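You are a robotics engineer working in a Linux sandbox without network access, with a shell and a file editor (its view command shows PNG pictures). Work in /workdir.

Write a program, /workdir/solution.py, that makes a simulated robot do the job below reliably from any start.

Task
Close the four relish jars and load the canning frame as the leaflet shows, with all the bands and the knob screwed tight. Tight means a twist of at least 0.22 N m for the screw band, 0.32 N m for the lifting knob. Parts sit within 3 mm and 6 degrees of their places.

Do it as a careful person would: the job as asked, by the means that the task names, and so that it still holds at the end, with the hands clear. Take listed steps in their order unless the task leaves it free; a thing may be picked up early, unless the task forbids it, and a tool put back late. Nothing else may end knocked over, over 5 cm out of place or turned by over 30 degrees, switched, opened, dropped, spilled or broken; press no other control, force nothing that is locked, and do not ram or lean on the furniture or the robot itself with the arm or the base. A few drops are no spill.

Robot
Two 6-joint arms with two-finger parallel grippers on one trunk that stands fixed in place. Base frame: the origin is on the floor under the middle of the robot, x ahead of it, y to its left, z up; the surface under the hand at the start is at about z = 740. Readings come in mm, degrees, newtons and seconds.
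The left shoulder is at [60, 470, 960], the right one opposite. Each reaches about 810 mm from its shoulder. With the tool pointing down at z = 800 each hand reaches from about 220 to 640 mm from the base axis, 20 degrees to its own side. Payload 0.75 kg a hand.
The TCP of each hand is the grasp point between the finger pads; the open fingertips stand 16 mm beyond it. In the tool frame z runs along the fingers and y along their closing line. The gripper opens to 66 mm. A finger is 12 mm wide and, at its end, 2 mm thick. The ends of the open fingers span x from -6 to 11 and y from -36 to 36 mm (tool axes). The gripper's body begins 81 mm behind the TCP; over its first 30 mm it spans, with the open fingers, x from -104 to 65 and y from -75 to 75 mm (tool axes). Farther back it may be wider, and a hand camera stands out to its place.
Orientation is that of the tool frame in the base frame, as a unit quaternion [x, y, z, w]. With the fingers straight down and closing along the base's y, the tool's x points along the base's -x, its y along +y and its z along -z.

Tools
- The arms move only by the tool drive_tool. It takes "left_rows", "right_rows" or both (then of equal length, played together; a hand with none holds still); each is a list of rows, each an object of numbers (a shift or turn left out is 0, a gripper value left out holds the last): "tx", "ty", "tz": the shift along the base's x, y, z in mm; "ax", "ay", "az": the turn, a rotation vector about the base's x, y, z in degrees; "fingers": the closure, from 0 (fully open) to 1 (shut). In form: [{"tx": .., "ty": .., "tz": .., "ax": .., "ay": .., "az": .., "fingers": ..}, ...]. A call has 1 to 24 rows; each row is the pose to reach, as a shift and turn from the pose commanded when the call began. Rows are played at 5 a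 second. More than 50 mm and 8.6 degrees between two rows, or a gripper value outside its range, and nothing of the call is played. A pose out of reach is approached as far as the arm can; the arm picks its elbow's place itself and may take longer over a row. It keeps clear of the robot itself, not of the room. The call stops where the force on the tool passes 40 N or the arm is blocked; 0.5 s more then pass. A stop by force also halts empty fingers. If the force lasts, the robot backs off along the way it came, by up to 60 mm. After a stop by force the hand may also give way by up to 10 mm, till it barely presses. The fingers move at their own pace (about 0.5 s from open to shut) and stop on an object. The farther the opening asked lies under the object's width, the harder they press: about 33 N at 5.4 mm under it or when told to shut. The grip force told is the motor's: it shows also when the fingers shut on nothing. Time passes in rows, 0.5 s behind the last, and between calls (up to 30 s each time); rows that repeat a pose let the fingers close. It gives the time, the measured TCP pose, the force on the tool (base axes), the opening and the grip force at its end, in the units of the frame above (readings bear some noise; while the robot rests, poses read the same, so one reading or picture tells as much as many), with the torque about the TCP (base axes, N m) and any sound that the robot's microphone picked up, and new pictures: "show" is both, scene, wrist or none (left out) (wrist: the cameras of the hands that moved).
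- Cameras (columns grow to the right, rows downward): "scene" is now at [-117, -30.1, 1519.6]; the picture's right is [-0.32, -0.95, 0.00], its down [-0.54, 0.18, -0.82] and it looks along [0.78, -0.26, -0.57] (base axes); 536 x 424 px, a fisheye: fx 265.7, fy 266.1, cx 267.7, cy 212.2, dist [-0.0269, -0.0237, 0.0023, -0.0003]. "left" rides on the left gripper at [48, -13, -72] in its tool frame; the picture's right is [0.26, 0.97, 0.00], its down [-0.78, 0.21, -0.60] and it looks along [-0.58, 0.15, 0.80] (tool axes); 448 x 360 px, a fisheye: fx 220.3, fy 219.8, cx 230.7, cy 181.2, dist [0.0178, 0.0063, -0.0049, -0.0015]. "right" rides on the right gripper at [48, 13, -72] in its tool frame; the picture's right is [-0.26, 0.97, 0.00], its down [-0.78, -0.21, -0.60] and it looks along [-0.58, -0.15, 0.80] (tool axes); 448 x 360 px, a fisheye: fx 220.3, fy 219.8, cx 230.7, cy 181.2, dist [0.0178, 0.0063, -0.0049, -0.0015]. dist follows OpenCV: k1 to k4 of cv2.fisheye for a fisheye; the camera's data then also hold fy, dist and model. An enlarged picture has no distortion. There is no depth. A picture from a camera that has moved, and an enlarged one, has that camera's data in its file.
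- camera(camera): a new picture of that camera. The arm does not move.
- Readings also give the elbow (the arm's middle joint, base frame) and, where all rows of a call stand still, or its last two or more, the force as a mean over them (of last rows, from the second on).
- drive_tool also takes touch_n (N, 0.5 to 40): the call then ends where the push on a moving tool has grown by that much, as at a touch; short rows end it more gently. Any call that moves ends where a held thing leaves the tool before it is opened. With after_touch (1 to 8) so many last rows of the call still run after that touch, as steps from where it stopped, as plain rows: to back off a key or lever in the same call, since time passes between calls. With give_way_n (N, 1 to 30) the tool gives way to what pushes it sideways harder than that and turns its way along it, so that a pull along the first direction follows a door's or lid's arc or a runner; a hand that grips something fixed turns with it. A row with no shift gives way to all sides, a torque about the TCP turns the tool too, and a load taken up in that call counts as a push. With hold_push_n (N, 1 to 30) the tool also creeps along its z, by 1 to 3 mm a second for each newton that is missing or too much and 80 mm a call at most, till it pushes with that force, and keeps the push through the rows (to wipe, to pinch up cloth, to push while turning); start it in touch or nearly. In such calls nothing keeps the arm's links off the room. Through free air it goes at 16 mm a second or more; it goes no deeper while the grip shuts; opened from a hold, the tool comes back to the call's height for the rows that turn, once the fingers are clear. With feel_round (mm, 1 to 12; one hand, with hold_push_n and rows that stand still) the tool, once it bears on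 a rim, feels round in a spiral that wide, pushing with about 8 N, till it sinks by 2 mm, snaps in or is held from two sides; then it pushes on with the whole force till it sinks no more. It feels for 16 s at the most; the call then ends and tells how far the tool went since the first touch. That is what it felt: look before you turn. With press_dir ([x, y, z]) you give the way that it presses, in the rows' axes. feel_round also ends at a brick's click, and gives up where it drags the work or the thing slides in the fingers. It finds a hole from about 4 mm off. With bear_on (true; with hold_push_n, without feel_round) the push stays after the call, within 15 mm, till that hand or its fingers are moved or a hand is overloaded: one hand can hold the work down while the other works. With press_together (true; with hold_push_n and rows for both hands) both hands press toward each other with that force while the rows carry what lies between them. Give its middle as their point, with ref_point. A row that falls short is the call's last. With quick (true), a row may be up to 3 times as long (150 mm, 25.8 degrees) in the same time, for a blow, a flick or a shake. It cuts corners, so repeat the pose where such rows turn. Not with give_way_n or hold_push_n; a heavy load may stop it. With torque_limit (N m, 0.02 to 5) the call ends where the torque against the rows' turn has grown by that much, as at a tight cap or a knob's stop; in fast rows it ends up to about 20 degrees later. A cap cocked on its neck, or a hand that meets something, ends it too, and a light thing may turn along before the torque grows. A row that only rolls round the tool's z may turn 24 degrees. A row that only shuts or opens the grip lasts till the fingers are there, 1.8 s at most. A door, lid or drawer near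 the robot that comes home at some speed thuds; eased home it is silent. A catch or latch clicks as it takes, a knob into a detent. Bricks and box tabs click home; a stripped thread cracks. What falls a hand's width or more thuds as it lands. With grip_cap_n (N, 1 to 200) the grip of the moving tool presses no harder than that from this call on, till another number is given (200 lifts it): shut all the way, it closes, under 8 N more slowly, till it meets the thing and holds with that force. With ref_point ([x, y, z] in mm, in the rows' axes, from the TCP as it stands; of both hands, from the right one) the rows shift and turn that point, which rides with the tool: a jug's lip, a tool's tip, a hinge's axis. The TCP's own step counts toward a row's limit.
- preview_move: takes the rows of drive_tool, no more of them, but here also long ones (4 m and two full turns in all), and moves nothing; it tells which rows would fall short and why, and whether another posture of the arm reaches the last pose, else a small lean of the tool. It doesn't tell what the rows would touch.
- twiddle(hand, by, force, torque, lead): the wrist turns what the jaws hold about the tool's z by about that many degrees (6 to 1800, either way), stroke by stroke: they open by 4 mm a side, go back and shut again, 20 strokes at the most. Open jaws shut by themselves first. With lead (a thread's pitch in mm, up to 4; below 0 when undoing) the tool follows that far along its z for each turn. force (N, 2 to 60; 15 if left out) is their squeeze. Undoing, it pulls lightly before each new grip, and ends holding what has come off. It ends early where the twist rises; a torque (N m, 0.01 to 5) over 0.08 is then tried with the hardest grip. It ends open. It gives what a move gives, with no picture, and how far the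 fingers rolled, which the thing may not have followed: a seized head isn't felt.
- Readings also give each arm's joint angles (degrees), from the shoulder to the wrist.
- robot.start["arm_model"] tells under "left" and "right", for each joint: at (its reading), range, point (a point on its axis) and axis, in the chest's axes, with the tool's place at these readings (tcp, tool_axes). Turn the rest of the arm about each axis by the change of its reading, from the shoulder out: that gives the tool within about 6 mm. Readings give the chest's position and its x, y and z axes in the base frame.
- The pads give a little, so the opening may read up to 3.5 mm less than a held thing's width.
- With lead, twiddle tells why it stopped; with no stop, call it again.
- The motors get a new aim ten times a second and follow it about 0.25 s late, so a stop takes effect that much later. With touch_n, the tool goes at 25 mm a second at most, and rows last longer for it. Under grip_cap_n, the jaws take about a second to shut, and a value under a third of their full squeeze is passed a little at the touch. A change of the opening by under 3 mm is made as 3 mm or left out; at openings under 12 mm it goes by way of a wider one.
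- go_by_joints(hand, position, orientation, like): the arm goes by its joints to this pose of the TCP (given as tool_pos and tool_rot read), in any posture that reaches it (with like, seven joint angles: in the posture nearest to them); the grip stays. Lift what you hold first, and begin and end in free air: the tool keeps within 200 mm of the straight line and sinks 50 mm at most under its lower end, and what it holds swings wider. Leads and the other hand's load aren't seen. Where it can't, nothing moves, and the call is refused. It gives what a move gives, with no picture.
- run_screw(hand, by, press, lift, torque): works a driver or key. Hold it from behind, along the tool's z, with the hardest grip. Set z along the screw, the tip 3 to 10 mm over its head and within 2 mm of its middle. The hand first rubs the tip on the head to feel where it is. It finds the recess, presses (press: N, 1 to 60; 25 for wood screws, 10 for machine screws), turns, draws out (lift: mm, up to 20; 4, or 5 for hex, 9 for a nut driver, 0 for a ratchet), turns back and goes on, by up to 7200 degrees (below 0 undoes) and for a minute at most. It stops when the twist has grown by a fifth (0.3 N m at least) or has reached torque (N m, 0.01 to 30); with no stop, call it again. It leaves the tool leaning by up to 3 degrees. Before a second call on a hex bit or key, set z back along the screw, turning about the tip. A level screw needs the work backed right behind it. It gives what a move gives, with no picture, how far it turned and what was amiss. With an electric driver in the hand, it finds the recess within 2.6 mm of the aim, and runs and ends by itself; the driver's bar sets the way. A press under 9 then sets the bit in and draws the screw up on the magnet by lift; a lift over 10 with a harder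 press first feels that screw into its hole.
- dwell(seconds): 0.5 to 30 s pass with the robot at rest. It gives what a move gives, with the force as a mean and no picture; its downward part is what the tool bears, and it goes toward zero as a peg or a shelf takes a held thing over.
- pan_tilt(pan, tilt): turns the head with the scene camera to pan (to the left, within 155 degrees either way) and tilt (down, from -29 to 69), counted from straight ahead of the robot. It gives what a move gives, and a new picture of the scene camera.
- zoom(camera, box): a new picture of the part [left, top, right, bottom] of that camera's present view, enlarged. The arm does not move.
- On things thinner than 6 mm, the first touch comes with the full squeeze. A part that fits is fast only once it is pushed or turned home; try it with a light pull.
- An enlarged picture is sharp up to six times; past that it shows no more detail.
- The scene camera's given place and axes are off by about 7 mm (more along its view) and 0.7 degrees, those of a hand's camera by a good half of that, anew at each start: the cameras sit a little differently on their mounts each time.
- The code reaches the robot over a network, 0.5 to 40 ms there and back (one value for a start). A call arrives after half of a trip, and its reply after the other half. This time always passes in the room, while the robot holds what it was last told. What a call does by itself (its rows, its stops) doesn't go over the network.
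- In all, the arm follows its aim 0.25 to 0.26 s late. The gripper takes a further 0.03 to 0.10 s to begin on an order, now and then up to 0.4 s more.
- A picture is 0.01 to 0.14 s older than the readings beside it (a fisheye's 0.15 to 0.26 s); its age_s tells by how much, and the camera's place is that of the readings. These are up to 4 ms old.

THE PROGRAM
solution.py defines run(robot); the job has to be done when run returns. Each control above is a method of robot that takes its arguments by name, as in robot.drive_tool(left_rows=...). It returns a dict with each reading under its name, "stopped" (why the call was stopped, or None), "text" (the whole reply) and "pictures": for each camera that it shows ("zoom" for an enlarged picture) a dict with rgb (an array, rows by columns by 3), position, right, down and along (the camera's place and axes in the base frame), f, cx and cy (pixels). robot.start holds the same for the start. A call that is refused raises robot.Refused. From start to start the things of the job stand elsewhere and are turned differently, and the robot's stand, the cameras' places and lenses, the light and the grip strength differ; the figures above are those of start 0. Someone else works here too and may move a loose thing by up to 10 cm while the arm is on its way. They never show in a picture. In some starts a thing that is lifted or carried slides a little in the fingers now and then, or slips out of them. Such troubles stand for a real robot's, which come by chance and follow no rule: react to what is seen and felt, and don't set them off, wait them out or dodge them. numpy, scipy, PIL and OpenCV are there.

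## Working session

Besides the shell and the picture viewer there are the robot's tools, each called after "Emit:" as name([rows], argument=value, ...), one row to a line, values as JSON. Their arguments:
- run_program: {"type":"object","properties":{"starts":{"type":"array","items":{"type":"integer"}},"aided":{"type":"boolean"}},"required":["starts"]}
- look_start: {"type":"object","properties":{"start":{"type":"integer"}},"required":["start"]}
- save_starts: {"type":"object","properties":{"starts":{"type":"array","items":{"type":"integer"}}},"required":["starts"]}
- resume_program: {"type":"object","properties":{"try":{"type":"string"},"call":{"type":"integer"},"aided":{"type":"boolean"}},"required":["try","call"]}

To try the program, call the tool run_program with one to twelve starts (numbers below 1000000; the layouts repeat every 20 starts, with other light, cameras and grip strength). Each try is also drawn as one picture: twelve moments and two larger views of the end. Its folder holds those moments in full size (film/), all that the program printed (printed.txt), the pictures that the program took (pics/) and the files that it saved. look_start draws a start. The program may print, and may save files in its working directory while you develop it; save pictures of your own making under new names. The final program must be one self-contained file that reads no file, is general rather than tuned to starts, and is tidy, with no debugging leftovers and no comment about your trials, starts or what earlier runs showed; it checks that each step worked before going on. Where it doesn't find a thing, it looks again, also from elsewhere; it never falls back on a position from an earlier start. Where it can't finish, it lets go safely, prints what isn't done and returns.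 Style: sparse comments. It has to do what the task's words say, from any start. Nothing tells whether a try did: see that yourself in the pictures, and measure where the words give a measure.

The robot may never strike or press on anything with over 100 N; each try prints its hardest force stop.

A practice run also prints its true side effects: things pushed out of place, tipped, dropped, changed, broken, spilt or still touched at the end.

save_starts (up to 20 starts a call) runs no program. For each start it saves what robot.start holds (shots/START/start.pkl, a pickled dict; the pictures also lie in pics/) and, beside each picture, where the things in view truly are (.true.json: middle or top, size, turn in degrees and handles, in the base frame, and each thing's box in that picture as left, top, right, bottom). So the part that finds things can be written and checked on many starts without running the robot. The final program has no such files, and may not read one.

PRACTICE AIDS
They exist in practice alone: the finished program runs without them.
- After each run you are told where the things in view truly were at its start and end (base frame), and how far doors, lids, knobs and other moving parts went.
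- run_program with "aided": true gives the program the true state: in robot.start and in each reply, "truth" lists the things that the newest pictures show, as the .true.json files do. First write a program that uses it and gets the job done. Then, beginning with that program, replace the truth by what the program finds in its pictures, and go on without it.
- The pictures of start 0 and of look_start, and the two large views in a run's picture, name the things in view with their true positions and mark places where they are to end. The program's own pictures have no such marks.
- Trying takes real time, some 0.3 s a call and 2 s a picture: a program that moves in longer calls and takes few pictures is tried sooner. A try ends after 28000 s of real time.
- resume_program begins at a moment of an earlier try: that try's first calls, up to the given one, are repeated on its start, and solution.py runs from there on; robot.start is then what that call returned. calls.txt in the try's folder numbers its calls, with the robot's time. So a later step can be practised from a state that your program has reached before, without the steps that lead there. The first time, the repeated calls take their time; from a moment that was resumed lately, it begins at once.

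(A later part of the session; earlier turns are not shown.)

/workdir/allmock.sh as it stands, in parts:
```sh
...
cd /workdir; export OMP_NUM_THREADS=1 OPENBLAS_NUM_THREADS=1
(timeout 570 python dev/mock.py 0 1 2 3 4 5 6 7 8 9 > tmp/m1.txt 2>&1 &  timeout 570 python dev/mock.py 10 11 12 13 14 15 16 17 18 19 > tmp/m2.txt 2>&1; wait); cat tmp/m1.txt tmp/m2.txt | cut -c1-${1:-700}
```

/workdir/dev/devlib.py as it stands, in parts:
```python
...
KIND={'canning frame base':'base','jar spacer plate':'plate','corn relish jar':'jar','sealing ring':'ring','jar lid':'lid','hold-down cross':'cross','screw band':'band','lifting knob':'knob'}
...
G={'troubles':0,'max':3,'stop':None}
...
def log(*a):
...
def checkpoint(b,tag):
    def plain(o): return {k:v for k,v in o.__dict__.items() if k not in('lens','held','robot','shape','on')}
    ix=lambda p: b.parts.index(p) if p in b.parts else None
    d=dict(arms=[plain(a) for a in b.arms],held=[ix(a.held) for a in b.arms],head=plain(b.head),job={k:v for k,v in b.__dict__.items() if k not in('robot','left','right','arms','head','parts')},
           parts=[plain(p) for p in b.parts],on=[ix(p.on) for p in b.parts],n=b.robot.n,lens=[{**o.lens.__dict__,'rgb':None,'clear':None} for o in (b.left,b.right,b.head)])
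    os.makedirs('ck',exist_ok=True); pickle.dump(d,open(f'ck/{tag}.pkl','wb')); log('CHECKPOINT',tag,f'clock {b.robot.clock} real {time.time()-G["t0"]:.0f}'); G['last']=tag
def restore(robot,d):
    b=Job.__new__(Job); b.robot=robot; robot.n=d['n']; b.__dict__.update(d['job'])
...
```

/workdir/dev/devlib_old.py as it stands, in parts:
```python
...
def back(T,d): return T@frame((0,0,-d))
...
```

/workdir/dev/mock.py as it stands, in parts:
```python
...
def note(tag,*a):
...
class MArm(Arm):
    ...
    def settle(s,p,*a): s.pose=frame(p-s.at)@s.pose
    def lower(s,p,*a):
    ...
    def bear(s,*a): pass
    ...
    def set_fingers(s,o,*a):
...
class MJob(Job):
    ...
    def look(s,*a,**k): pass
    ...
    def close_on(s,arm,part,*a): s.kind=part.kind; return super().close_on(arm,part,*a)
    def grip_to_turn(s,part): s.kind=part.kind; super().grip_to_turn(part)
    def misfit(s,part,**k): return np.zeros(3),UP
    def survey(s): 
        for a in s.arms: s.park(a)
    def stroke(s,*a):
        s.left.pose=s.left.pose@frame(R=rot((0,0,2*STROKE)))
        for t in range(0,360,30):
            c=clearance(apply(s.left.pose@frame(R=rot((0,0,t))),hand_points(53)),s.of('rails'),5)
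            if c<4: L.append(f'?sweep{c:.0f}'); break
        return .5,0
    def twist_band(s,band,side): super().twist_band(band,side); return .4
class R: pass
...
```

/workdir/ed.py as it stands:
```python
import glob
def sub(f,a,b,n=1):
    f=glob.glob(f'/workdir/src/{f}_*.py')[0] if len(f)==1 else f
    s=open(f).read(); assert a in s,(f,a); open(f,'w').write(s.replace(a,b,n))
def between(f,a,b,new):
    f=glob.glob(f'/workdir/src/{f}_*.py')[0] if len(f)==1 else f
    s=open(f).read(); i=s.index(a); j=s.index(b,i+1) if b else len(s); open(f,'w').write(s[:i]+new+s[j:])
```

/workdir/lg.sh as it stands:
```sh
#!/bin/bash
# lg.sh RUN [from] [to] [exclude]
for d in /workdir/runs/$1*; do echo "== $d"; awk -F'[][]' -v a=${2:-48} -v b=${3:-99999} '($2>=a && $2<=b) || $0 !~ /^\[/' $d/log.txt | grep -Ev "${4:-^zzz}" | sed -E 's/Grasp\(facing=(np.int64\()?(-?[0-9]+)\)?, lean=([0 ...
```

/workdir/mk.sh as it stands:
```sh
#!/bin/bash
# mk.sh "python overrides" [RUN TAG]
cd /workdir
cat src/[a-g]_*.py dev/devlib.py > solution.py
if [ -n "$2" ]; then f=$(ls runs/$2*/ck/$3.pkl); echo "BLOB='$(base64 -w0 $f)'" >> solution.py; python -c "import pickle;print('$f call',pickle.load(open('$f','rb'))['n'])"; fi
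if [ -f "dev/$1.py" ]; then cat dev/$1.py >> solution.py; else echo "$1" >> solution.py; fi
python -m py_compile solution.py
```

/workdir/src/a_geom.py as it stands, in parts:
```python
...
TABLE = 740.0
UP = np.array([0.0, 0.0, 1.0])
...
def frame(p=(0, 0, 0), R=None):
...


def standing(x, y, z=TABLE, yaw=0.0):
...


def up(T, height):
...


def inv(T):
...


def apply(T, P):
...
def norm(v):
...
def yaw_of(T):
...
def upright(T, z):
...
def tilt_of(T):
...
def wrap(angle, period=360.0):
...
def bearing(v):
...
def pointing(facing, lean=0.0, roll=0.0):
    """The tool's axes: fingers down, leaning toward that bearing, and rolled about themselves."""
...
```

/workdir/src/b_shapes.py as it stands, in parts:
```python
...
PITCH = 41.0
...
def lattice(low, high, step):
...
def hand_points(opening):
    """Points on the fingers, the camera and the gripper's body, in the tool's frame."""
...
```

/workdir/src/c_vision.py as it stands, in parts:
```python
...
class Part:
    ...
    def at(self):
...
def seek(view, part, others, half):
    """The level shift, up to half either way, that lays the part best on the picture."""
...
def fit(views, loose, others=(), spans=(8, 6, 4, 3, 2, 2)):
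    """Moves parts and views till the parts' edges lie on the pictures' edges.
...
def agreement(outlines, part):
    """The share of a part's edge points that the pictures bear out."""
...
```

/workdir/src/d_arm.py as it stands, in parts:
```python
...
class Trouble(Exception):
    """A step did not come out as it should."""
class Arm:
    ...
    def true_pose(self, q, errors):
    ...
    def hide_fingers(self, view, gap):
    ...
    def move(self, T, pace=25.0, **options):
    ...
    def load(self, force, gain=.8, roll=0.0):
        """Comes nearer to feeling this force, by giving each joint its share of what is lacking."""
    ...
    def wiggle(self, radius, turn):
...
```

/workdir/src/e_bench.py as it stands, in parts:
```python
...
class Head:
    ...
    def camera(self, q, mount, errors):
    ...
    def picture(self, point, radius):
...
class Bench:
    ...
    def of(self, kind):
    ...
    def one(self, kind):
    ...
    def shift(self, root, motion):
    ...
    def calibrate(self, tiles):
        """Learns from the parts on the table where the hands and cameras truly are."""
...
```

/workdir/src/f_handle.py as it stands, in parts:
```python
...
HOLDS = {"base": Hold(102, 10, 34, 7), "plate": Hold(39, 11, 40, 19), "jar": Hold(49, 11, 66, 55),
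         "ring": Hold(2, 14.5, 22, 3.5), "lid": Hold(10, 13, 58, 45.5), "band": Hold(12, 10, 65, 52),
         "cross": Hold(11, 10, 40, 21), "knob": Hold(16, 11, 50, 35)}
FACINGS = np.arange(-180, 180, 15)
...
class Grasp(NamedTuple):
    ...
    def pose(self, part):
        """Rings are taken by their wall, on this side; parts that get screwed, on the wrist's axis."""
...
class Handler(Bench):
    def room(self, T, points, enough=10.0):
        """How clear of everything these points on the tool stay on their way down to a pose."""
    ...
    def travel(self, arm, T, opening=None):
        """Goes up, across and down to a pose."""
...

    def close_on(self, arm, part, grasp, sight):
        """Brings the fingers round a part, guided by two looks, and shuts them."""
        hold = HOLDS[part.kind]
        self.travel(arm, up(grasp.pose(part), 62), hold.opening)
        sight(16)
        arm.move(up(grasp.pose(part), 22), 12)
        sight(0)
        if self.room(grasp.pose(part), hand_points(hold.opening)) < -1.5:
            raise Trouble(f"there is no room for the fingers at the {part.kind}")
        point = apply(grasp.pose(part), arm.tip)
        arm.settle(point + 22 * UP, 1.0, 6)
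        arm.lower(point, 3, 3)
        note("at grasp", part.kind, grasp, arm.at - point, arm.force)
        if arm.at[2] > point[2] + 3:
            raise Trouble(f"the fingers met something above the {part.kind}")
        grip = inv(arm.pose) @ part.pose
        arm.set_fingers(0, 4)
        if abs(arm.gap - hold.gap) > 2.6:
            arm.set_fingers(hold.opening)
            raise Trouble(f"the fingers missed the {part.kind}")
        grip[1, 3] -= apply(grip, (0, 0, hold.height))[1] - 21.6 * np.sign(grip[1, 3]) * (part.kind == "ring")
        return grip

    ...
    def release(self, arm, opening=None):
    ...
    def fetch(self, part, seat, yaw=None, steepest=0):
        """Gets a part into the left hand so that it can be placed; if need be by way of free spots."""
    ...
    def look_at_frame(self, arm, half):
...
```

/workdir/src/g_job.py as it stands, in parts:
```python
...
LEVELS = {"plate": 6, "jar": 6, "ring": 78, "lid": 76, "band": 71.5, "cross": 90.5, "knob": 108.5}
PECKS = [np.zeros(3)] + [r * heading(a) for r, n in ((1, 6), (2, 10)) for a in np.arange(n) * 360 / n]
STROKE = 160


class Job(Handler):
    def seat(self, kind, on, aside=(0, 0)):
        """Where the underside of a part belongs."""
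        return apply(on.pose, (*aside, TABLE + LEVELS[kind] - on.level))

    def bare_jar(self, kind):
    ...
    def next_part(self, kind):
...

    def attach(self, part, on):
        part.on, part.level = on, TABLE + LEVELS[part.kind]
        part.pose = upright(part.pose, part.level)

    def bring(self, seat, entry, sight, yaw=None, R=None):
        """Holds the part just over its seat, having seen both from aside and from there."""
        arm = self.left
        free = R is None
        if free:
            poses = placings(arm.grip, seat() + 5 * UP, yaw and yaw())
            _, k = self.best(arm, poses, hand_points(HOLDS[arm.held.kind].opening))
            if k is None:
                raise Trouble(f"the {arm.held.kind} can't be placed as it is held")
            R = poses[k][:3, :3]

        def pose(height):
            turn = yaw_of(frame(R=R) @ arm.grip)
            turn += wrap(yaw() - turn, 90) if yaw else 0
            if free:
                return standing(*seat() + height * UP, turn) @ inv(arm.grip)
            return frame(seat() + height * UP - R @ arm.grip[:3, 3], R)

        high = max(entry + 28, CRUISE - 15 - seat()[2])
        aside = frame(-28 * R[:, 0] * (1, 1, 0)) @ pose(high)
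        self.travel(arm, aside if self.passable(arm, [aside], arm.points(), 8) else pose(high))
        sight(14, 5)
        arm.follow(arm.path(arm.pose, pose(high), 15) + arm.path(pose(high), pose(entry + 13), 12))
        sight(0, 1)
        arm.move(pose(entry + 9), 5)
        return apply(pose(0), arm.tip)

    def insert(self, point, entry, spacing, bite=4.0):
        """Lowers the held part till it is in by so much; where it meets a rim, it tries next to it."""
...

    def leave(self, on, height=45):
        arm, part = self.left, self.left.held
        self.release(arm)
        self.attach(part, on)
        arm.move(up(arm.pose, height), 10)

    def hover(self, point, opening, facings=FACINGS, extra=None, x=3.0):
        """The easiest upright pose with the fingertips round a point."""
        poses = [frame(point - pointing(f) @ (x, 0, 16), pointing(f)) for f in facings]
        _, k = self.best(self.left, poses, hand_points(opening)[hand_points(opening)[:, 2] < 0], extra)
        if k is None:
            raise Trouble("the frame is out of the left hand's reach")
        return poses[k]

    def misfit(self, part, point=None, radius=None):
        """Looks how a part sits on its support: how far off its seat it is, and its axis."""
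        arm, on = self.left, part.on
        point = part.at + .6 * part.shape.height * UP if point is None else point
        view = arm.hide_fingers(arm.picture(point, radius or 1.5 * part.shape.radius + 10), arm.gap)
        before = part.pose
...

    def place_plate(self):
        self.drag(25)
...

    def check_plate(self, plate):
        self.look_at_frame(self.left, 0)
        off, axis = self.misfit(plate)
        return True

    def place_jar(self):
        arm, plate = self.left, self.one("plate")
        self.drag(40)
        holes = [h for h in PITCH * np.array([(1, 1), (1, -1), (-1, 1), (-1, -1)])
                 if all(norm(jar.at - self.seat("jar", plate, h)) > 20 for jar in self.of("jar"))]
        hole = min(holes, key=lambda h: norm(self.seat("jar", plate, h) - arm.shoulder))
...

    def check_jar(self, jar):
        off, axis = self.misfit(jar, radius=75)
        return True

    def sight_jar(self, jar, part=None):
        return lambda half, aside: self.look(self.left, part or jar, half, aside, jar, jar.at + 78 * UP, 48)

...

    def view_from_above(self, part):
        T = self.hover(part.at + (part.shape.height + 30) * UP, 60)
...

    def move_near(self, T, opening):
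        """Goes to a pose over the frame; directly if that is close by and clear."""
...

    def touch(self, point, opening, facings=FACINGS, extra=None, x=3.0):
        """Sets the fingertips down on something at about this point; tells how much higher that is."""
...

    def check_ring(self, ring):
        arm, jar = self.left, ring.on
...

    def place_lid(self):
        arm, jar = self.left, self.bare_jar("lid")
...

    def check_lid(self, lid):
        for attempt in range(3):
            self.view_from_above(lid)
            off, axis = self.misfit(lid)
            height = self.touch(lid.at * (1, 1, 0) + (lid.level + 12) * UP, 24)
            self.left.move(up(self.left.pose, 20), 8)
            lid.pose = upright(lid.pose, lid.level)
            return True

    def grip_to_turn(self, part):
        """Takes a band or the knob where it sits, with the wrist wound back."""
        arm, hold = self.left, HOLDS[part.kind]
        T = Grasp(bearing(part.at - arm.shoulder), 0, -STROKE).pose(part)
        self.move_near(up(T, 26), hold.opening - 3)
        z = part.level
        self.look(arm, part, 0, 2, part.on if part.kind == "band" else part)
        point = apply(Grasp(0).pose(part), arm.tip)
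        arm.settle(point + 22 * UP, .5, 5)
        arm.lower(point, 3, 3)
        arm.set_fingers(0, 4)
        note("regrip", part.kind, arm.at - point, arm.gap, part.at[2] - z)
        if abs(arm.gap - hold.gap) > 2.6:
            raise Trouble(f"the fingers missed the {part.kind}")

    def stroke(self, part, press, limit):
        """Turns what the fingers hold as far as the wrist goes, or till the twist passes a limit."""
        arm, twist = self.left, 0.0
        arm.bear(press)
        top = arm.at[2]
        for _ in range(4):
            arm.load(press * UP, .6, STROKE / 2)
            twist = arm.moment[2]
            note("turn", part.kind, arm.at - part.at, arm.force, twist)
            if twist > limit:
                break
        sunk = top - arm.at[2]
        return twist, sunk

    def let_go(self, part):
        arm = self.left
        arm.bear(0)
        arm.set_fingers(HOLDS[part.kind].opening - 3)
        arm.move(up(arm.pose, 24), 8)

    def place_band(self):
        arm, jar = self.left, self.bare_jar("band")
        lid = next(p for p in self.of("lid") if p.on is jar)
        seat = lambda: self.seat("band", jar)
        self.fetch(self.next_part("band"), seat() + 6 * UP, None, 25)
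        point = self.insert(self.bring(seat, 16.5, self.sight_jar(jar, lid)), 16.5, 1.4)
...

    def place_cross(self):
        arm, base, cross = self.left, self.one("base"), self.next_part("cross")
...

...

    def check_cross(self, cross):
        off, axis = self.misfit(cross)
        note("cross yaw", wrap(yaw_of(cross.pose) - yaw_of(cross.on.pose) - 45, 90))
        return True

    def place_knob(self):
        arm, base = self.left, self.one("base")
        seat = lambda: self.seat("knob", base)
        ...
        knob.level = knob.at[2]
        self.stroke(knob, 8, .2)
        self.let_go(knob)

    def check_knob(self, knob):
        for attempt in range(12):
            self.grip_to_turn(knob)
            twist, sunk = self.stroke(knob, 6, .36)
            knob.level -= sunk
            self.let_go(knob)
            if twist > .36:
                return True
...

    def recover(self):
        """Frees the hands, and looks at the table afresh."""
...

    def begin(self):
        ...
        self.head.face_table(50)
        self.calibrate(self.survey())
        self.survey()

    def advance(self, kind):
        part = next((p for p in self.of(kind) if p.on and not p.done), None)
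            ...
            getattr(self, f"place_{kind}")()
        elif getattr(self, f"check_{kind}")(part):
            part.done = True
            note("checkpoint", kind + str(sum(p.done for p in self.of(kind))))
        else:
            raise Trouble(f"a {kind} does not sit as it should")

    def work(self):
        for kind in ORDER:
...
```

```bash
cd /workdir && ./lg.sh 050 340 9999 ' m ring| m lid'
```

```text
== /workdir/runs/050_start2
[390] fetch ring [425.3 15.2 747.9] left True G(0,0,0,-1)
[392] m ring 0.96 [-0.3 0.6 -1.1 0. ] err [1.2 9.1 -1.2] tilt 1/0
[394] m ring 0.99 [0.5 -0.2 1. -0. ] err [1.6 8.8 -0.2] tilt 1/0
[398] at grasp ring G(0,0,0,-1) [-1.3 0.1 -0.1] [-4.2 6. 1.3]
[401] grip ring 1.00 [-1. 1.3 0.8 -0. ] err [1.6 9. 0.4] tilt 1/0 [2.7 -20.3 15.6]
[404] m jar 0.58 [0.5 -1. 1.4 0. ] err [-0.1 9.3 0.3] | held 0.94 [-0.3 0.3 -0.1] err [-0.3 9.2 1.9] tilt 10/10
[406] m jar 0.67 [0.7 0.1 0.1 -2.9] err [0.6 9.2 0.4] | held 0.97 [-0.1 -0.4 0.2] err [0.9 9. 1.3] tilt 10/10
[413] ring down [0.1 -0. -0.2] [1.3 -1. 5.3]
[418] m jar 0.78 [0.2 0.1 0.3 0. ] err [0.9 8.4 0.6]
[419] misfit ring 0.86 [-0.3 -0.4 1.4 -0. ] err [0.8 8. 1.5] tilt 3/3
[419] sits ring [0. -0.4 1.4] [1.7 -2. ] [-0.1 0.1 -0.1]
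[425] touch [0.6 0.2 2.1] [-1.3 -0.3 6.4]
[428] m jar 0.80 [-0. 0.2 0.2 -0. ] err [1.8 8.5 0.9]
[429] misfit ring 0.73 [-1.2 -0.3 -0.1 0. ] err [0.7 8.1 1.3] tilt 1/0
[429] sits ring [0. -0.5 0.3] [1.3 0.2] [-1.1 0.1 -0.3]
[429] CHECKPOINT ring3 clock 518.5 real 53
[429] fetch ring [423.6 -60.3 747.4] left False G(0,25,0,-1)
[431] m ring 0.97 [0.9 -0.5 -2.6 -0. ] err [2.7 9.9 -3.1] tilt 1/0
[433] m ring 1.00 [1.2 -0.6 1.6 0. ] err [3.9 9.3 -1.5] tilt 1/0
[442] at grasp ring G(0,25,0,-1) [-0.2 0.4 -1.7] [-0.8 2.5 2.1]
[445] grip ring 1.00 [4.5 1.2 -0.3 -0. ] err [4.1 9.5 -1.8] tilt 1/1 [4. -20.4 17.1]
[449] set down ring [2.4 -2.2 3.5] [-4.8 3. 7. ]
[452] fetch ring [494.4 123.9 740. ] left True G(-30,0,0,-1)
[454] m ring 0.96 [0.2 -0.4 -0.2 0. ] err [-1.7 12.9 -0.2] tilt 1/0
[456] m ring 0.00 [0. 0. 0. 0.] 
[456] TROUBLE the ring is not where it was ['place_ring', 'fetch', 'take', 'close_on', '<lambda>', 'look']
[463] stock [1, 4, 4, 1, 4, 1, 4, 1]
[463] fetch ring [514.3 76.5 743.4] left True G(45,0,0,-1)
[466] m ring 0.99 [0.7 0.6 -3.5 -0. ] err [1.3 9.3 -0. ] tilt 1/0
[468] m ring 0.98 [1.6 -1. 0.6 -0. ] err [2.8 8.3 0.5] tilt 1/0
[475] at grasp ring G(45,0,0,-1) [0.5 -0.3 1.7] [3. -2.1 11.6]
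[478] grip ring 0.99 [-0.7 0.5 0.4 -0. ] err [0.9 8.9 0.1] tilt 1/1 [3.2 -20.8 17.7]
[480] m jar 0.59 [-0.3 1. -1.7 0. ] err [-0.5 9.2 -3.2] tilt 1/0 | held 0.92 [-0.1 0.5 0.3] err [0.9 8.6 1.8] tilt 10/10
[482] m jar 0.57 [1.1 -0.1 3.4 5.3] err [1. 9.1 0.2] | held 0.99 [-0.2 0.1 -0.3] err [0.7 8.6 1.7] tilt 10/10
[491] ring down [-1.6 0.2 0.3] [-3.9 1.6 2. ]
[496] m jar 0.84 [-0.3 -0.1 0.3 -0. ] err [-0.3 8.1 0.5]
[497] misfit ring 0.81 [0. 1.1 0.7 -0. ] err [-0.1 8.3 1.6] tilt 2/0
[497] sits ring [0.3 0.6 0.4] [1.5 0.6] [-0. 0.7 0.3]
[497] CHECKPOINT ring4 clock 598.4 real 135
[497] fetch lid [490.4 -251.1 740. ] right False G(30,15,0,0)
[502] m lid 1.00 [-0.6 0.1 0.9 0. ] err [2.1 3. 0.9]
[504] m lid 0.99 [0.1 -0.5 0.4 -0. ] err [2.1 2.5 1.4]
[515] at grasp lid G(30,15,0,0) [0.7 -0.9 -0.3] [-1.1 -0.9 2.3]
[518] grip lid 1.00 [0.5 -0.4 0.3 -0. ] err [2.8 2.3 1.8] [5.3 -0.6 22.1]
[524] set down lid [2.5 2.4 1.2] [-3.9 -6.5 5.7]
[528] fetch lid [492.6 -16.9 740. ] left True G(-45,20,0,0)
[533] m lid 1.00 [0.1 0.6 -0.5 0. ] err [2. 8.4 -0.5]
[535] m lid 0.98 [-0.4 1.1 -3.3 0.2] err [1.6 9.5 -3.7]
[547] at grasp lid G(-45,20,0,0) [-0. -0. 0.6] [-5.4 6. 5.6]
[550] grip lid 0.92 [1.3 -0.8 4.4 -0. ] err [2.2 8. 0.4] [3.7 0.3 19.4]
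[553] m jar 0.83 [-0.9 -0.4 1.2 -1.9] err [1.8 8.3 0.2] | held 0.96 [0.1 0.3 -0. ] err [1.8 8.5 2. ]
[555] m jar 0.68 [1.3 0.1 -0.9 0. ] err [3. 8.3 -0.7] | held 0.88 [0.1 0.2 -0.1] err [1.9 8. 1.2]
[565] lid down [0.6 0.2 5.6] [-1. 0.1 8.5]
[570] misfit lid 0.94 [-4.1 -0.3 2.1 -0.7] err [0.4 8.3 2.1] tilt 4/0
[570] sits lid [-0.9 -0.3 2.1] [3.5 1. ] [-1.1 -0.8 0.2]
[577] touch [0.9 -0.5 3.1] [-2.4 0.2 11.8]
[578] CHECKPOINT lid1 clock 690.4 real 211
[578] fetch lid [439.7 -375.5 740. ] right False G(60,15,0,0)
[583] m lid 1.00 [-0.7 -1.1 1.2 0. ] err [3.4 2.7 1.2]
[585] m lid 1.00 [0.4 -0.3 0.4 -0. ] err [3.8 2.5 1.6]
[591] at grasp lid G(60,15,0,0) [0. -0.2 -0.6] [-1.7 -0.4 2.1]
[594] grip lid 0.96 [-0. -0.5 -0. -0. ] err [3.2 1.9 1.9] tilt 1/1 [5.7 -0.2 22. ]
[600] set down lid [2.5 2.3 1. ] [-3.3 -3.2 6.3]
[604] fetch lid [490.4 -14.4 740. ] left True G(-45,20,0,0)
[609] m lid 0.99 [-0.7 0.2 -0.1 0. ] err [2.1 8.5 -0.1]
[611] m lid 1.00 [0.5 0.1 -0.3 0.2] err [2.7 8.6 -0.4]
[616] at grasp lid G(-45,20,0,0) [-1. 0.8 -1.7] [-1.2 1.2 0.3]
[619] grip lid 0.94 [-0. 0.7 1.4 -0. ] err [1.8 8.5 0.8] tilt 1/1 [4.7 0.5 19.8]
[621] m jar 0.82 [0.5 0.8 -0.9 -2.5] err [2.1 9.4 -0.7] | held 1.00 [0.2 0.2 -0.4] err [1.8 8.6 1.3]
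[623] m jar 0.78 [0.6 -0.7 -0.3 -0. ] err [2.5 8.8 -1. ] | held 0.88 [-0.1 -0.2 0.2] err [2. 8.7 1.2]
[633] lid down [1.7 0.2 5.1] [-2.2 1.6 9.3]
[638] misfit lid 0.92 [-1.9 0.8 2.8 -0.4] err [0.6 7.7 1.8] tilt 4/3
[638] sits lid [-0. -0. 2.9] [3.4 2.7] [-0.3 0.6 0.4]
[646] touch [1.2 -1. 3. ] [-4.7 2.4 16.3]
[647] CHECKPOINT lid2 clock 774.0 real 307
[647] fetch lid [405.3 -493.6 740. ] right False G(60,15,0,0)
[652] m lid 1.00 [-0.3 -0.4 2.7 0. ] err [3.6 0.2 2.7]
[654] m lid 1.00 [-0.1 -0.2 -0.3 -0. ] err [3.5 -0. 2.4]
[666] at grasp lid G(60,15,0,0) [-0. 0. 0.4] [0.3 -0.7 2. ]
[669] grip lid 0.98 [0.2 0.1 0.1 -0. ] err [4.1 0.7 2.9] [5.5 -0.1 22.9]
[675] set down lid [1.4 1.2 0.8] [-6.6 -6. 6.7]
[680] fetch lid [493.1 -14.3 740. ] left True G(-45,20,0,0)
[685] m lid 0.99 [0.4 0.5 -1.2 -0. ] err [1.8 8.9 -1.2]
[687] m lid 0.97 [0.7 -0.4 1.1 -0. ] err [2.4 8.5 -0.1]
[696] at grasp lid G(-45,20,0,0) [-0.6 0.5 -1.5] [-5. 6. 2.]
[699] grip lid 0.93 [-0.2 0.5 1. -0. ] err [2.5 9. 0.1] tilt 1/0 [5.3 0.2 20.2]
[702] m jar 0.80 [0.6 0.3 -0.3 -0. ] err [1.3 8.9 0.5] | held 0.92 [0.4 0.5 0. ] err [1.3 8.7 2.3] tilt 1/0
[704] m jar 0.67 [1.2 0.2 -1.1 0. ] err [2.5 9.1 -0.6] | held 0.80 [0.1 0.3 0.4] err [1.7 9.5 2. ]
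[716] lid down [0.6 0.1 6.1] [-2.3 1.2 6.2]
[721] misfit lid 0.96 [-2.2 -1.1 2.6 0.1] err [0.3 8.5 2.6] tilt 3/0
[721] sits lid [-0.1 -0.3 2.3] [1.8 2. ] [-1.3 -0.5 0.4]
[729] touch [-0.1 -0.1 3.3] [-0.1 -1.2 10. ]
[730] CHECKPOINT lid3 clock 869.5 real 405
[730] fetch lid [527.4 -505.1 740. ] right False G(0,15,0,0)
[735] m lid 1.00 [-1.2 -0.2 2. -0.1] err [2.4 -0.3 2. ]
[737] m lid 0.99 [0.6 -0.1 0.7 0. ] err [3.1 -0.4 2.7]
[744] at grasp lid G(0,15,0,0) [1. 0.3 0.4] [-1.2 0.9 2.1]
[747] grip lid 1.00 [-0. -0.3 0.4 -0. ] err [2.8 -0.1 3.6] [6.6 -0.2 22.3]
[753] set down lid [1.6 1.7 1.2] [-2.8 -2.7 5.3]
[758] fetch lid [497.3 -10.9 740. ] left True G(-45,20,0,0)
[763] m lid 0.99 [0.2 -0.1 -1.4 -0. ] err [2.6 8.5 -1.4]
[765] m lid 1.00 [0.4 0.3 0.7 0. ] err [2.9 8.8 -0.7]
[771] at grasp lid G(-45,20,0,0) [0.2 -0.6 -0.4] [-0.1 -1.1 0.5]
[774] grip lid 0.99 [-0.3 0.8 1.3 0. ] err [2.2 8.6 0.7] tilt 1/0 [7.2 0.3 20.3]
[776] m jar 0.85 [0.7 0.4 -1.5 -0.8] err [1.3 9.3 -1.1] | held 1.00 [0.7 0.2 -0.1] err [1.1 9.4 2.3] tilt 0/1
[778] m jar 0.72 [0.8 0. 0.9 0.1] err [2.2 9.4 -0.2] | held 0.99 [0.1 -0.1 -0.3] err [2.3 8.7 1.9] tilt 1/1
[791] lid down [0.2 0.1 4.2] [-2.9 1.4 7.3]
[796] misfit lid 0.97 [-3.3 -0.9 1.5 3.8] err [-0.3 8.6 1.5] tilt 3/0
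[796] sits lid [-0.3 -0.3 1. ] [2. 2.] [-1.3 -0.8 0.1]
[804] touch [1.6 -0.3 3.1] [1.4 0.2 7.7]
[805] CHECKPOINT lid4 clock 959.2 real 500
[805] CHECKPOINT end clock 959.2 real 500
```

```bash
cd /workdir
cat >> dev/devlib.py <<'E'
def judge():
    T=G['spy'].truth or []; by=lambda k:[t for t in T if KIND.get(t['name'])==k]; c=lambda t:np.array(t['centre'],float); out=[]
    for ref in ('base','plate'):
        if by(ref):
            B=standing(*c(by(ref)[0]),by(ref)[0]['yaw']); rel=[apply(inv(B),c(j)) for j in by('jar')]
            out.append(f"jars/{ref} "+' '.join(f"{norm(np.abs(r[:2])-41):.1f}" for r in rel if norm(r[:2])<70))
    if by('base'):
        b=by('base')[0]
        for k in ('plate','cross','knob'):
            for t in by(k):
                if norm((c(t)-c(b))[:2])<30: out.append(f"{k} {norm((c(t)-c(b))[:2]):.1f} z{c(t)[2]:.1f} t{t['tilt']} y{wrap(t['yaw']-b['yaw'],90):.0f}")
    for k in ('ring','lid','band'):
        s=[f"{norm((c(t)-c(j))[:2]):.1f}/z{c(t)[2]:.1f}/t{t['tilt']}"+(f"/a{wrap(t['yaw']-j['yaw']):.0f}" if k=='band' else '') for j in by('jar') for t in by(k) if norm((c(t)-c(j))[:2])<20]
        if s: out.append(k+' '+' '.join(s))
    return ' | '.join(out)
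E
python - <<'E'
from ed import *
sub('dev/devlib.py',"""G['last']=tag""","""G['last']=tag
    if tag[:4] in('band','cros','knob','end'): log('JUDGE',judge())""")
E
./mk.sh "G['stop']='band1'; G['max']=1" 050_start2 lid4
```

```text
runs/050_start2/ck/lid4.pkl call 805
```

Emit:
resume_program(try="050_start2", call=805, aided=true)

```text
start 2: the program ran to its end; ended at 1045 s after 66 calls; force stops 0; side effects: none; picture: runs/051_start2/film.png
truly, at the start (base frame, mm): canning frame base middle [556.0, -20.0, 799.0], turned -95.0 degrees; jar spacer plate middle [578.0, 177.0, 765.0], turned -83.0 degrees; corn relish jar middle [726.0, 340.0, 778.0], turned 140.0 degrees; sealing ring middle [430.0, 224.0, 742.0], turned -100.0 degrees; jar lid middle [406.0, -493.0, 746.0], turned -99.0 degrees; corn relish jar middle [494.0, 443.0, 778.0], turned 149.0 degrees; sealing ring middle [425.0, 87.0, 750.0], turned -90.0 degrees; jar lid middle [526.0, -505.0, 746.0], turned 17.0 degrees; corn relish jar middle [603.0, 322.0, 778.0], turned -8.0 degrees; sealing ring middle [425.0, 9.0, 750.0], turned -90.0 degrees; jar lid middle [439.0, -377.0, 746.0], turned 67.0 degrees; corn relish jar middle [417.0, 334.0, 778.0], turned -170.0 degrees; sealing ring middle [423.0, -65.0, 750.0], turned -84.0 degrees; jar lid middle [490.0, -254.0, 746.0], turned 4.0 degrees; hold-down cross middle [630.0, -230.0, 749.0], turned -90.0 degrees; screw band middle [403.0, -171.0, 749.0], turned -19.0 degrees
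truly, at the end (base frame, mm): canning frame base middle [517.0, 337.0, 799.0], turned -97.0 degrees; jar spacer plate middle [518.0, 337.0, 771.0], turned 173.0 degrees; corn relish jar middle [553.0, 290.0, 784.0], turned 145.0 degrees; sealing ring middle [481.0, 382.0, 820.0], turned -43.0 degrees; jar lid middle [564.0, 373.0, 822.0], turned -69.0 degrees; corn relish jar middle [564.0, 373.0, 784.0], turned 146.0 degrees; sealing ring middle [474.0, 302.0, 820.0], turned -103.0 degrees; jar lid middle [553.0, 291.0, 822.0], turned 92.0 degrees; corn relish jar middle [473.0, 301.0, 784.0], turned 11.0 degrees; sealing ring middle [564.0, 373.0, 820.0], turned -108.0 degrees; jar lid middle [474.0, 301.0, 822.0], turned 83.0 degrees; corn relish jar middle [481.0, 382.0, 784.0], turned 180.0 degrees; jar lid middle [482.0, 382.0, 822.0], turned 48.0 degrees; hold-down cross middle [630.0, -230.0, 749.0], turned -90.0 degrees; screw band middle [481.0, 382.0, 826.0], turned 26.0 degrees; screw band middle [583.0, -341.0, 749.0], turned -93.0 degrees
871 trouble the band is not where it was
last None real 102
```

```bash
cd /workdir && ./lg.sh 051 340 9999
```

```text
== /workdir/runs/051_start2
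[805] fetch band [402.6 -166.9 740. ] right False G(30,15,0,0)
[810] m band 0.80 [0.2 0.5 0.5 0.1] err [0.8 5.6 1. ]
[812] m band 0.79 [0.5 -1.4 0.1 -0. ] err [1.3 4.2 1.1]
[819] at grasp band G(30,15,0,0) [0.1 -0.2 -0.5] [-1.1 -2.3 2. ]
[822] grip band 0.93 [1. 0.1 -0.2 -0. ] err [2.7 4.2 1.1] tilt 1/0 [5.1 -0.3 21.6]
[827] set down band [2.5 1.5 0.4] [-1.3 -1.6 4.9]
[830] fetch band [493.8 -14. 740. ] left True G(-45,20,0,0)
[835] m band 0.82 [-0.6 -0.3 0. -0.1] err [2.6 8.4 0.5]
[837] m band 0.84 [-0.1 0.4 -0.2 0.1] err [2.5 8.8 0.3]
[844] at grasp band G(-45,20,0,0) [-0.9 0.5 -2.2] [-2.5 3.3 3.4]
[847] grip band 0.97 [0.8 0.2 -0.2 0. ] err [2.2 8.7 -0.4] tilt 1/0 [4.9 0.7 19.9]
[850] m lid 0.88 [0. 0.3 1.5 0. ] err [1.1 8.5 1.5] | held 0.82 [0.4 0.1 0.4] err [1.1 8.8 1.4] tilt 1/1
[852] m lid 0.94 [0.9 -0.2 -0.6 0. ] err [1.9 8.3 0.9] | held 0.85 [-0.1 -0.4 -0. ] err [1.8 8. 1. ] tilt 1/2
[858] peck band [0. 0.] [0.6 -0.7 11.3] [1.1 -0.7 1.5]
[862] band down [0.9 0.1 4.8] [-6.3 1.8 15.1]
[866] band wiggled [-2.3 -0.8 5.3] [-1.5 -0.3 -2.2]
[871] m band 0.15 [-0.3 -0.4 -0. 0.2] err [3.1 7.4 -5. ]
[871] TROUBLE the band is not where it was ['check_band', 'grip_to_turn', 'look']
[871] CHECKPOINT end clock 1044.6 real 102
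[871] JUDGE jars/base 1.3 1.3 1.7 0.8 | jars/plate 1.5 0.4 0.8 1.5 | plate 1.0 z771.0 t0 y0 | ring 0.0/z820.0/t0 1.4/z820.0/t0 0.0/z820.0/t0 | lid 1.0/z822.0/t0 0.0/z822.0/t0 1.0/z822.0/t0 1
```

```bash
cd /workdir && python - <<'E'
import pickle,glob,numpy as np
np.set_printoptions(precision=1,suppress=True,linewidth=200)
for f in sorted(glob.glob('runs/04[1-6]*/ck/begun.pkl')):
    d=pickle.load(open(f,'rb'))
    for a in d['arms']: print(f[5:16],a['side'],a['errors'],a['errors'][9:12]-a['expected'][9:12])
E
grep -h "at grasp\|set down" runs/046_start7/log.txt | cut -c1-150 | head -20
```

```text
041_start2/ left [-0.7  0.1 -0.4  1.5  0.  -1.3 -2.3  5.6  0.8 -8.5 -0.5  3.5 -0.3 -0.1  0.1] [0.1 0.5 0. ]
041_start2/ right [-1.5  0.6 -1.8  4.5  3.5  2.6  4.2 -1.7  0.1  0.6 -0.  -4.3 -0.4 -0.1  0.1] [-0.1  0.4  0. ]
041_start7/ left [ 0.1  0.1  0.1  0.7 -1.4  0.4 -0.2  2.4  0.9  0.4 -3.4 -0.5 -0.3 -0.3 -0. ] [ 0.4  0.5 -0.1]
041_start7/ right [-1.3  0.2 -0.8  2.8  3.1 -2.   4.8 -3.9  0.6 -0.7 -2.2 -2.8 -0.  -0.1 -0.1] [-0.   0.1 -0. ]
046_start11 left [-1.3  0.1 -0.3  3.6  0.5 -0.6 -0.8  5.   0.6  3.6  3.  -2.2 -0.5  0.1  0.1] [ 0.4 -0.2 -0. ]
046_start11 right [-1.3  0.1 -0.6  3.6  1.7 -2.9 -0.  -2.8  0.4 -2.9 -1.8  4.7 -0.2 -0.4 -0.1] [0.  0.4 0.1]
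046_start2/ left [-0.7  0.  -0.5  1.5  0.2 -1.4 -2.1  7.2  0.9 -8.7 -0.5  5.3 -0.2 -0.1  0.1] [ 0.4  0.2 -0.1]
046_start2/ right [-1.4  0.6 -1.7  4.5  3.4  2.8  3.7 -2.8  0.7  0.7 -0.3 -4.3 -0.4 -0.   0.1] [-0.2  0.3  0. ]
046_start7/ left [ 0.1 -0.   0.   0.7 -1.3  0.5 -0.2  2.8  0.6  0.1 -3.4 -0.3 -0.2 -0.2 -0. ] [ 0.5  0.5 -0.1]
046_start7/ right [-1.3  0.3 -0.9  2.8  3.1 -2.   4.9 -4.4  0.7 -0.6 -2.1 -2.8 -0.  -0.1 -0.1] [0.  0.1 0. ]
[56] at grasp base Grasp(facing=np.int64(-30), lean=25, roll=0, side=0) [-1.2  1.1 -0.1] [-2.1  2.2  1.2]
[73] at grasp plate Grasp(facing=np.int64(-15), lean=15, roll=0, side=0) [ 0.4 -0.2 -0.8] [-0.2 -0.2  1.4]
[116] at grasp base Grasp(facing=np.int64(-30), lean=25, roll=0, side=0) [-0.   0.  -0.3] [ 1.7 -1.3  2.1]
[137] at grasp jar Grasp(facing=np.int64(-15), lean=0, roll=0, side=0) [ 0.3  0.2 -0.8] [-0.4  0.1  1.6]
[169] at grasp base Grasp(facing=np.int64(-15), lean=0, roll=0, side=0) [-0.2  0.1  0.3] [1.3 0.1 2.5]
[185] at grasp jar Grasp(facing=np.int64(0), lean=0, roll=0, side=0) [ 0.2  0.2 -0.4] [ 2.1 -0.1  2.1]
[224] at grasp jar Grasp(facing=np.int64(0), lean=20, roll=0, side=0) [-0.8  0.1 -0.7] [1.8 0.6 1.5]
[231] set down jar [ 1.  -0.7  1.4] [-0.8 -0.9  6.2]
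[244] at grasp jar Grasp(facing=np.int64(15), lean=0, roll=0, side=0) [-1.2  0.1 -1.6] [-0.7 -0.3  0.9]
```

```bash
cd /workdir && python - <<'E'
from ed import *
sub('f','''    def close_on(self''','''    def feel_table(self, arm):
        """Touches the table on a free spot, to learn how far the fingertips reach beyond the camera."""
        low, high = self.top
        spots = lattice((*low + 30, TABLE), (*high - 30, TABLE), 15)
        spots = spots[np.argsort(np.abs(np.linalg.norm((spots - arm.shoulder)[:, :2], axis=1) - 460))]
        for spot in spots[:400]:
            T = frame(spot + 16 * UP, pointing(bearing(spot - arm.shoulder)))
            if self.room(up(T, 2), hand_points(20), 25) > 18 and self.best(arm, [up(T, 2)], hand_points(20))[1] == 0:
                self.travel(arm, up(T, 18), 20)
                if not arm.lower(spot - 7 * UP, 2, 2.2) and arm.at[2] < TABLE + 6:
                    note("table", arm.side, arm.at - spot, arm.force)
                    arm.errors[[8, 11]] -= arm.at[2] - TABLE
                    arm.pose = arm.true_pose(arm.q, arm.errors)
                return

    def close_on(self''')
sub('g','''        self.calibrate(self.survey())
''','''        self.calibrate(self.survey())
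        for arm in self.arms:
            self.feel_table(arm)
''')
between('g','    def attach(self','    def bring(','''    def place_of(self, part):
        if part.kind == "jar":
            return min((self.seat("jar", part.on, hole) for hole in HOLES), key=lambda seat: norm(seat - part.at))
        return self.seat(part.kind, part.on)

    def attach(self, part, on, above=0.0):
        part.on, part.level = on, TABLE + LEVELS[part.kind] + above
        part.pose = upright(part.pose, part.level)

    def detach(self, part):
        """Counts a part as loose again, so that it is taken and placed anew."""
        part.on, part.level = None, part.at[2]
        raise Trouble(f"the {part.kind} does not sit as it should")

''')
sub('g','PECKS =','HOLES = PITCH * np.array([(1, 1), (1, -1), (-1, 1), (-1, -1)])\nPECKS =')
sub('g','''        holes = [h for h in PITCH * np.array([(1, 1), (1, -1), (-1, 1), (-1, -1)])
                 if all(''','''        holes = [h for h in HOLES if all(''')
sub('g','''    def leave(self, on, height=45):
        arm, part = self.left, self.left.held
        self.release(arm)
        self.attach(part, on)''','''    def leave(self, on, height, above=0.0):
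        arm, part = self.left, self.left.held
        self.release(arm)
        self.attach(part, on, above)''')
between('g','    def misfit(self','    def place_plate','''    def compare(self, part, on, spread, radius=None):
        """Measures a part against another one in the same picture; gives the share of its edges that agree."""
        arm = self.left
        point = part.at + .6 * part.shape.height * UP
        view = arm.hide_fingers(arm.picture(point, radius or 1.5 * part.shape.radius + 10), arm.gap)
        before, taken = part.pose, view.pose
        part.pose = frame(seek(view, part, self.parts, 7)[0]) @ part.pose
        loose = {part: (part.pose, spread), on: (on.pose, [.01] * 6), view: (taken, (2.5, 2.5, 1.2, .15, .15, 1))}
        outlines, _ = fit([view], loose, self.parts, (10, 8, 6, 4, 3, 3, 2, 2))
        note("misfit", part, before, outlines, [view], None)
        share = agreement(outlines, part)
        if share < .4:
            part.pose = before
        else:
            motion = taken @ inv(view.pose)
            self.shift(self.one("base"), frame((apply(motion, part.at) - part.at) * (1, 1, 0)))
        return share

    def misfit(self, part, radius=None):
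        """How far a part is off its place, and its axis; one that is not there is given up for lost."""
        for attempt in range(2):
            if self.compare(part, part.on, (3, 3, 3, 7, 7, 5), radius) > .4:
                off = part.at - self.place_of(part)
                note("sits", part.kind, off, part.pose[:2, 2] * 57.3)
                return off, part.pose[:3, 2]
            self.view_from_above(part, 60 + 60 * attempt)
            self.look_at_frame(self.left, 16)
        self.parts.remove(part)
        raise Trouble(f"the {part.kind} is not on the {part.on.kind}")

    def askew(self, part):
        return wrap(yaw_of(part.pose) - yaw_of(part.on.pose) - 45 * (part.kind == "cross"), 90)

    def confirm(self, part, aside, rise, tilt, radius=None):
        off, _ = self.misfit(part, radius)
        if norm(off[:2]) > aside or off[2] > rise or tilt_of(part.pose) > tilt:
            self.detach(part)
        part.pose = upright(part.pose, part.level)

''')
between('g','    def check_plate','    def place_jar','''    def check_plate(self, plate):
        self.confirm(plate, 3, 5, 3)
        note("plate yaw", self.askew(plate))
        if abs(self.askew(plate)) > 4:
            self.detach(plate)

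''')
between('g','    def check_jar','    def sight_jar','''    def check_jar(self, jar):
        self.confirm(jar, 5, 6, 6, 75)

''')
between('g','    def view_from_above','    def move_near','''    def view_from_above(self, part, height=30):
        T = self.hover(part.at + (part.shape.height + height) * UP, 60)
        self.move_near(frame(-20 * T[:3, 0]) @ T, 66)

''')
between('g','    def check_ring','    def place_lid','''    def pinch(self, point, off, wide, narrow):
        """Closes the fingers evenly round a point, along the line on which something lies off it."""
        arm = self.left
        self.move_near(up(self.hover(point, wide, across(off)), 22), wide)
        point = point - 3 * arm.pose[:3, 0]
        arm.settle(point + 18 * UP, .4, 4)
        if arm.lower(point, 2.5, 2.2) or arm.at[2] < point[2] + 2:
            arm.settle(point, .4, 4, 3)
            arm.set_fingers(narrow, 4)
            note("pinch", arm.at - point, arm.gap)
            arm.set_fingers(wide)
        arm.move(up(arm.pose, 24), 8)

    def check_ring(self, ring):
        jar = ring.on
        for _ in range(6):
            self.view_from_above(ring)
            self.sight_jar(jar)(6, 3)
            off, axis = self.misfit(ring)
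            if norm(off[:2]) < 1.0 and off[2] < 1.3 and norm(axis[:2]) < .04:
                return self.attach(ring, jar)
            if norm(off[:2]) > 9:
                break
            if norm(off[:2]) > 1.0:
                self.pinch(jar.at + 69 * UP, off, 60, 44)
            else:
                self.touch(jar.at + 76 * UP, 42, across(axis))
        self.detach(ring)

''')
between('g','    def check_lid','    def grip_to_turn','''    def check_lid(self, lid):
        jar = lid.on
        for _ in range(4):
            self.view_from_above(lid)
            off, _ = self.misfit(lid)
            if norm(off[:2]) > 7:
                break
            if norm(off[:2]) > 2:
                self.pinch(self.place_of(lid) + 8 * UP, off, 62, 45)
            elif self.touch(self.place_of(lid) + 12 * UP, 24) < 1.8:
                return self.attach(lid, jar)
        self.detach(lid)

''')
between('g','    def hover(self','    def compare(','''    def hover(self, point, opening, facings=FACINGS, x=3.0):
        """The easiest upright pose with the fingertips round a point."""
        poses = [frame(point - pointing(f) @ (x, 0, 16), pointing(f)) for f in facings]
        _, k = self.best(self.left, poses, hand_points(opening)[hand_points(opening)[:, 2] < 0])
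        if k is None:
            raise Trouble("the frame is out of the left hand's reach")
        return poses[k]

''')
between('g','    def touch(self','    def pinch(','''    def touch(self, point, opening, facings=FACINGS, x=3.0, stay=False):
        """Sets the fingertips down on something at about this point; tells how much higher that is."""
        arm = self.left
        self.move_near(up(self.hover(point, opening, facings, x), 16), opening)
        point = point - x * arm.pose[:3, 0]
        arm.settle(point + 14 * UP, .5, 4)
        arm.lower(point - 5 * UP, 2, 2.2)
        note("touch", arm.at - point, arm.force)
        height = arm.at[2] - point[2]
        if not stay:
            arm.move(up(arm.pose, 20), 8)
        return height

''')
sub('g','''STROKE = 160
''','''STROKE = 160


def across(off):
    """The facings at which the fingers close about along this direction."""
    return [bearing(off) + turn + slant for turn in (90, -90) for slant in (0, 12, -12)]
''')
between('g','    def grip_to_turn','    def place_cross','''    def grip_to_turn(self, part):
        """Takes a band or the knob where it sits, with the wrist wound back."""
        arm, hold = self.left, HOLDS[part.kind]
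        T = Grasp(bearing(part.at - arm.shoulder), 0, -STROKE).pose(part)
        self.move_near(up(T, 26), hold.opening - 3)
        self.look(arm, part, 4, 2, part.on if part.kind == "band" else part)
        point = apply(Grasp(0).pose(part), arm.tip) * (1, 1, 0) + (part.level + hold.height + hold.depth - 16) * UP
        arm.settle(point + 22 * UP, .5, 5)
        arm.lower(point, 3, 3)
        arm.set_fingers(0, 4)
        note("regrip", part.kind, arm.at - point, arm.gap, part.at[2] - part.level)
        if abs(arm.gap - hold.gap) > 2.6:
            raise Trouble(f"the fingers missed the {part.kind}")

    def stroke(self, part, press, limit):
        """Turns what the fingers hold as far as the wrist goes or till the twist passes a limit, and lets go."""
        arm, twist = self.left, 0.0
        arm.bear(press)
        top = arm.at[2]
        for _ in range(4):
            arm.load(press * UP, .6, STROKE / 2)
            twist = arm.moment[2]
            note("turn", part.kind, arm.at - part.at, arm.force, twist)
            if twist > limit:
                break
        self.attach(part, part.on, max(0.0, part.level - TABLE - LEVELS[part.kind] - (top - arm.at[2])))
        arm.bear(0)
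        arm.set_fingers(HOLDS[part.kind].opening - 3)
        arm.move(up(arm.pose, 24), 8)
        return twist

    def place_band(self):
        arm, jar = self.left, self.bare_jar("band")
        lid = next(p for p in self.of("lid") if p.on is jar)
        seat = lambda: self.seat("band", jar)
        self.fetch(self.next_part("band"), seat() + 6 * UP, None, 25)
        point = self.insert(self.bring(seat, 16.5, self.sight_jar(jar, lid)), 16.5, 1.4)
        for radius in 3, 4, 5:
            arm.lower(point, 2.5, 2.5)
            note("band down", arm.at - point, arm.force)
            if arm.at[2] < point[2] + 6.5:
                break
            arm.bear(7)
            arm.wiggle(radius, 0)
        arm.bear(1)
        self.leave(jar, 24, np.clip(arm.at[2] - point[2], 5, 12))

    def twist_band(self, side):
        """Turns the band by the fingertips on its top, pressing so hard that the jar holds still in the frame."""
        arm, best, last = self.left, 0.0, 0.0
        start = arm.at
        for k in range(18):
            arm.load(33 * UP + 7 * side * arm.pose[:3, 1] * (k > 1), .6, 3.5 * (k > 3))
            best, last = max(best, (last + arm.moment[2]) / 2), arm.moment[2]
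            note("twist", arm.at - start, arm.force, arm.moment[2])
            if best > .3 or norm(arm.at - start) > 8:
                break
        arm.bear(1)
        arm.move(up(arm.pose, 20), 8)
        return best

    def centre_jar(self, band):
        jar = band.on
        for _ in range(3):
            self.view_from_above(band)
            before = band.at
            if self.compare(band, jar.on, (3, 3, .1, .1, .1, 1), 80) > .4:
                shift, band.pose = frame((band.at - jar.at) * (1, 1, 0)), frame(self.place_of(band))
                self.shift(jar, shift)
            off = jar.at - self.place_of(jar)
            note("centre", off, judge())
            if norm(off[:2]) < 1.2:
                return
            self.pinch(band.at - off * (1, 1, 0) + 7 * UP, off, 64, 48)
            self.shift(jar, frame(-off * (1, 1, 0)))

    def check_band(self, band):
        arm, jar, best = self.left, band.on, 0.0
        for attempt in range(8):
            while band.level > TABLE + LEVELS["band"] + 2.5 and attempt == 0 or best < .15 and attempt > 0:
                self.grip_to_turn(band)
                self.stroke(band, 12, .2)
                break
            if best < .15:
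                self.grip_to_turn(band)
                self.stroke(band, 12, .2)
            self.view_from_above(band)
            self.look(arm, band, 4, 2, jar)
            height = self.touch(self.place_of(band) + 19 * UP, 45, [bearing(band.at - arm.shoulder) + 20], 1.5, True)
            self.attach(band, jar, max(0.0, height))
            if height > 2.5:
                arm.move(up(arm.pose, 20), 8)
                continue
            best = max(best, self.twist_band((-1) ** attempt))
            note("tight", best)
            if best > .3 - .01 * attempt:
                self.attach(band, jar)
                return self.centre_jar(band)
        raise Trouble("a band does not get tight")

''')
sub('g','''            while band.level > TABLE + LEVELS["band"] + 2.5 and attempt == 0 or best < .15 and attempt > 0:
                self.grip_to_turn(band)
                self.stroke(band, 12, .2)
                break
            if best < .15:
''','''            for _ in range(0 if best > .15 else 2 if band.level > TABLE + LEVELS["band"] + 3 else 1):
''')
sub('g','''            before = band.at
            if self.compare(band, jar.on''','''            if self.compare(band, jar.on''')
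between('g','    def check_cross','    def place_knob','''    def check_cross(self, cross):
        self.confirm(cross, 3, 4, 5)
        note("cross yaw", self.askew(cross))
        if abs(self.askew(cross)) > 3.5:
            self.detach(cross)

''')
between('g','        self.stroke(knob, 8, .2)','    def recover','''        self.stroke(knob, 8, .2)

    def check_knob(self, knob):
        for _ in range(12):
            self.grip_to_turn(knob)
            if self.stroke(knob, 6, .36) > .36:
                return
        raise Trouble("the knob does not get tight")

''')
between('g','        elif getattr(self, f"check_{kind}")','    def work','''        else:
            getattr(self, f"check_{kind}")(part)
            part.done = True
            note("checkpoint", kind + str(sum(p.done for p in self.of(kind))))

''')
sub('dev/mock.py',"    def survey(s): ","    def compare(s,*a,**k): return 1\n    def survey(s): ")
sub('dev/mock.py',"def twist_band(s,band,side): super().twist_band(band,side); return .4","def twist_band(s,side): s.left.pose=up(s.left.pose,20); return .4")
sub('dev/mock.py',"        return .5,0","        s.attach(a[0],a[0].on); s.left.gap=HOLDS[a[0].kind].opening-3; s.left.pose=up(s.left.pose,24); return .5")
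sub('dev/mock.py',"L=[]\n","L=[]\njudge=lambda:0\n")
sub('dev/mock.py',"def misfit(s,part,**k)","def misfit(s,part,*a,**k)")
E
cat > dev/x1.py <<'E'
G['stop']='band2'; G['max']=1
def go(job):
    for a in job.arms: job.feel_table(a)
    job.work()
E
./mk.sh x1 050_start2 lid4; grep -n "depth" src/f_handle.py | head
```

```text
runs/050_start2/ck/lid4.pkl call 805
7:    depth: float
36:        return frame(point - R @ (x, 0, hold.depth), R)
```

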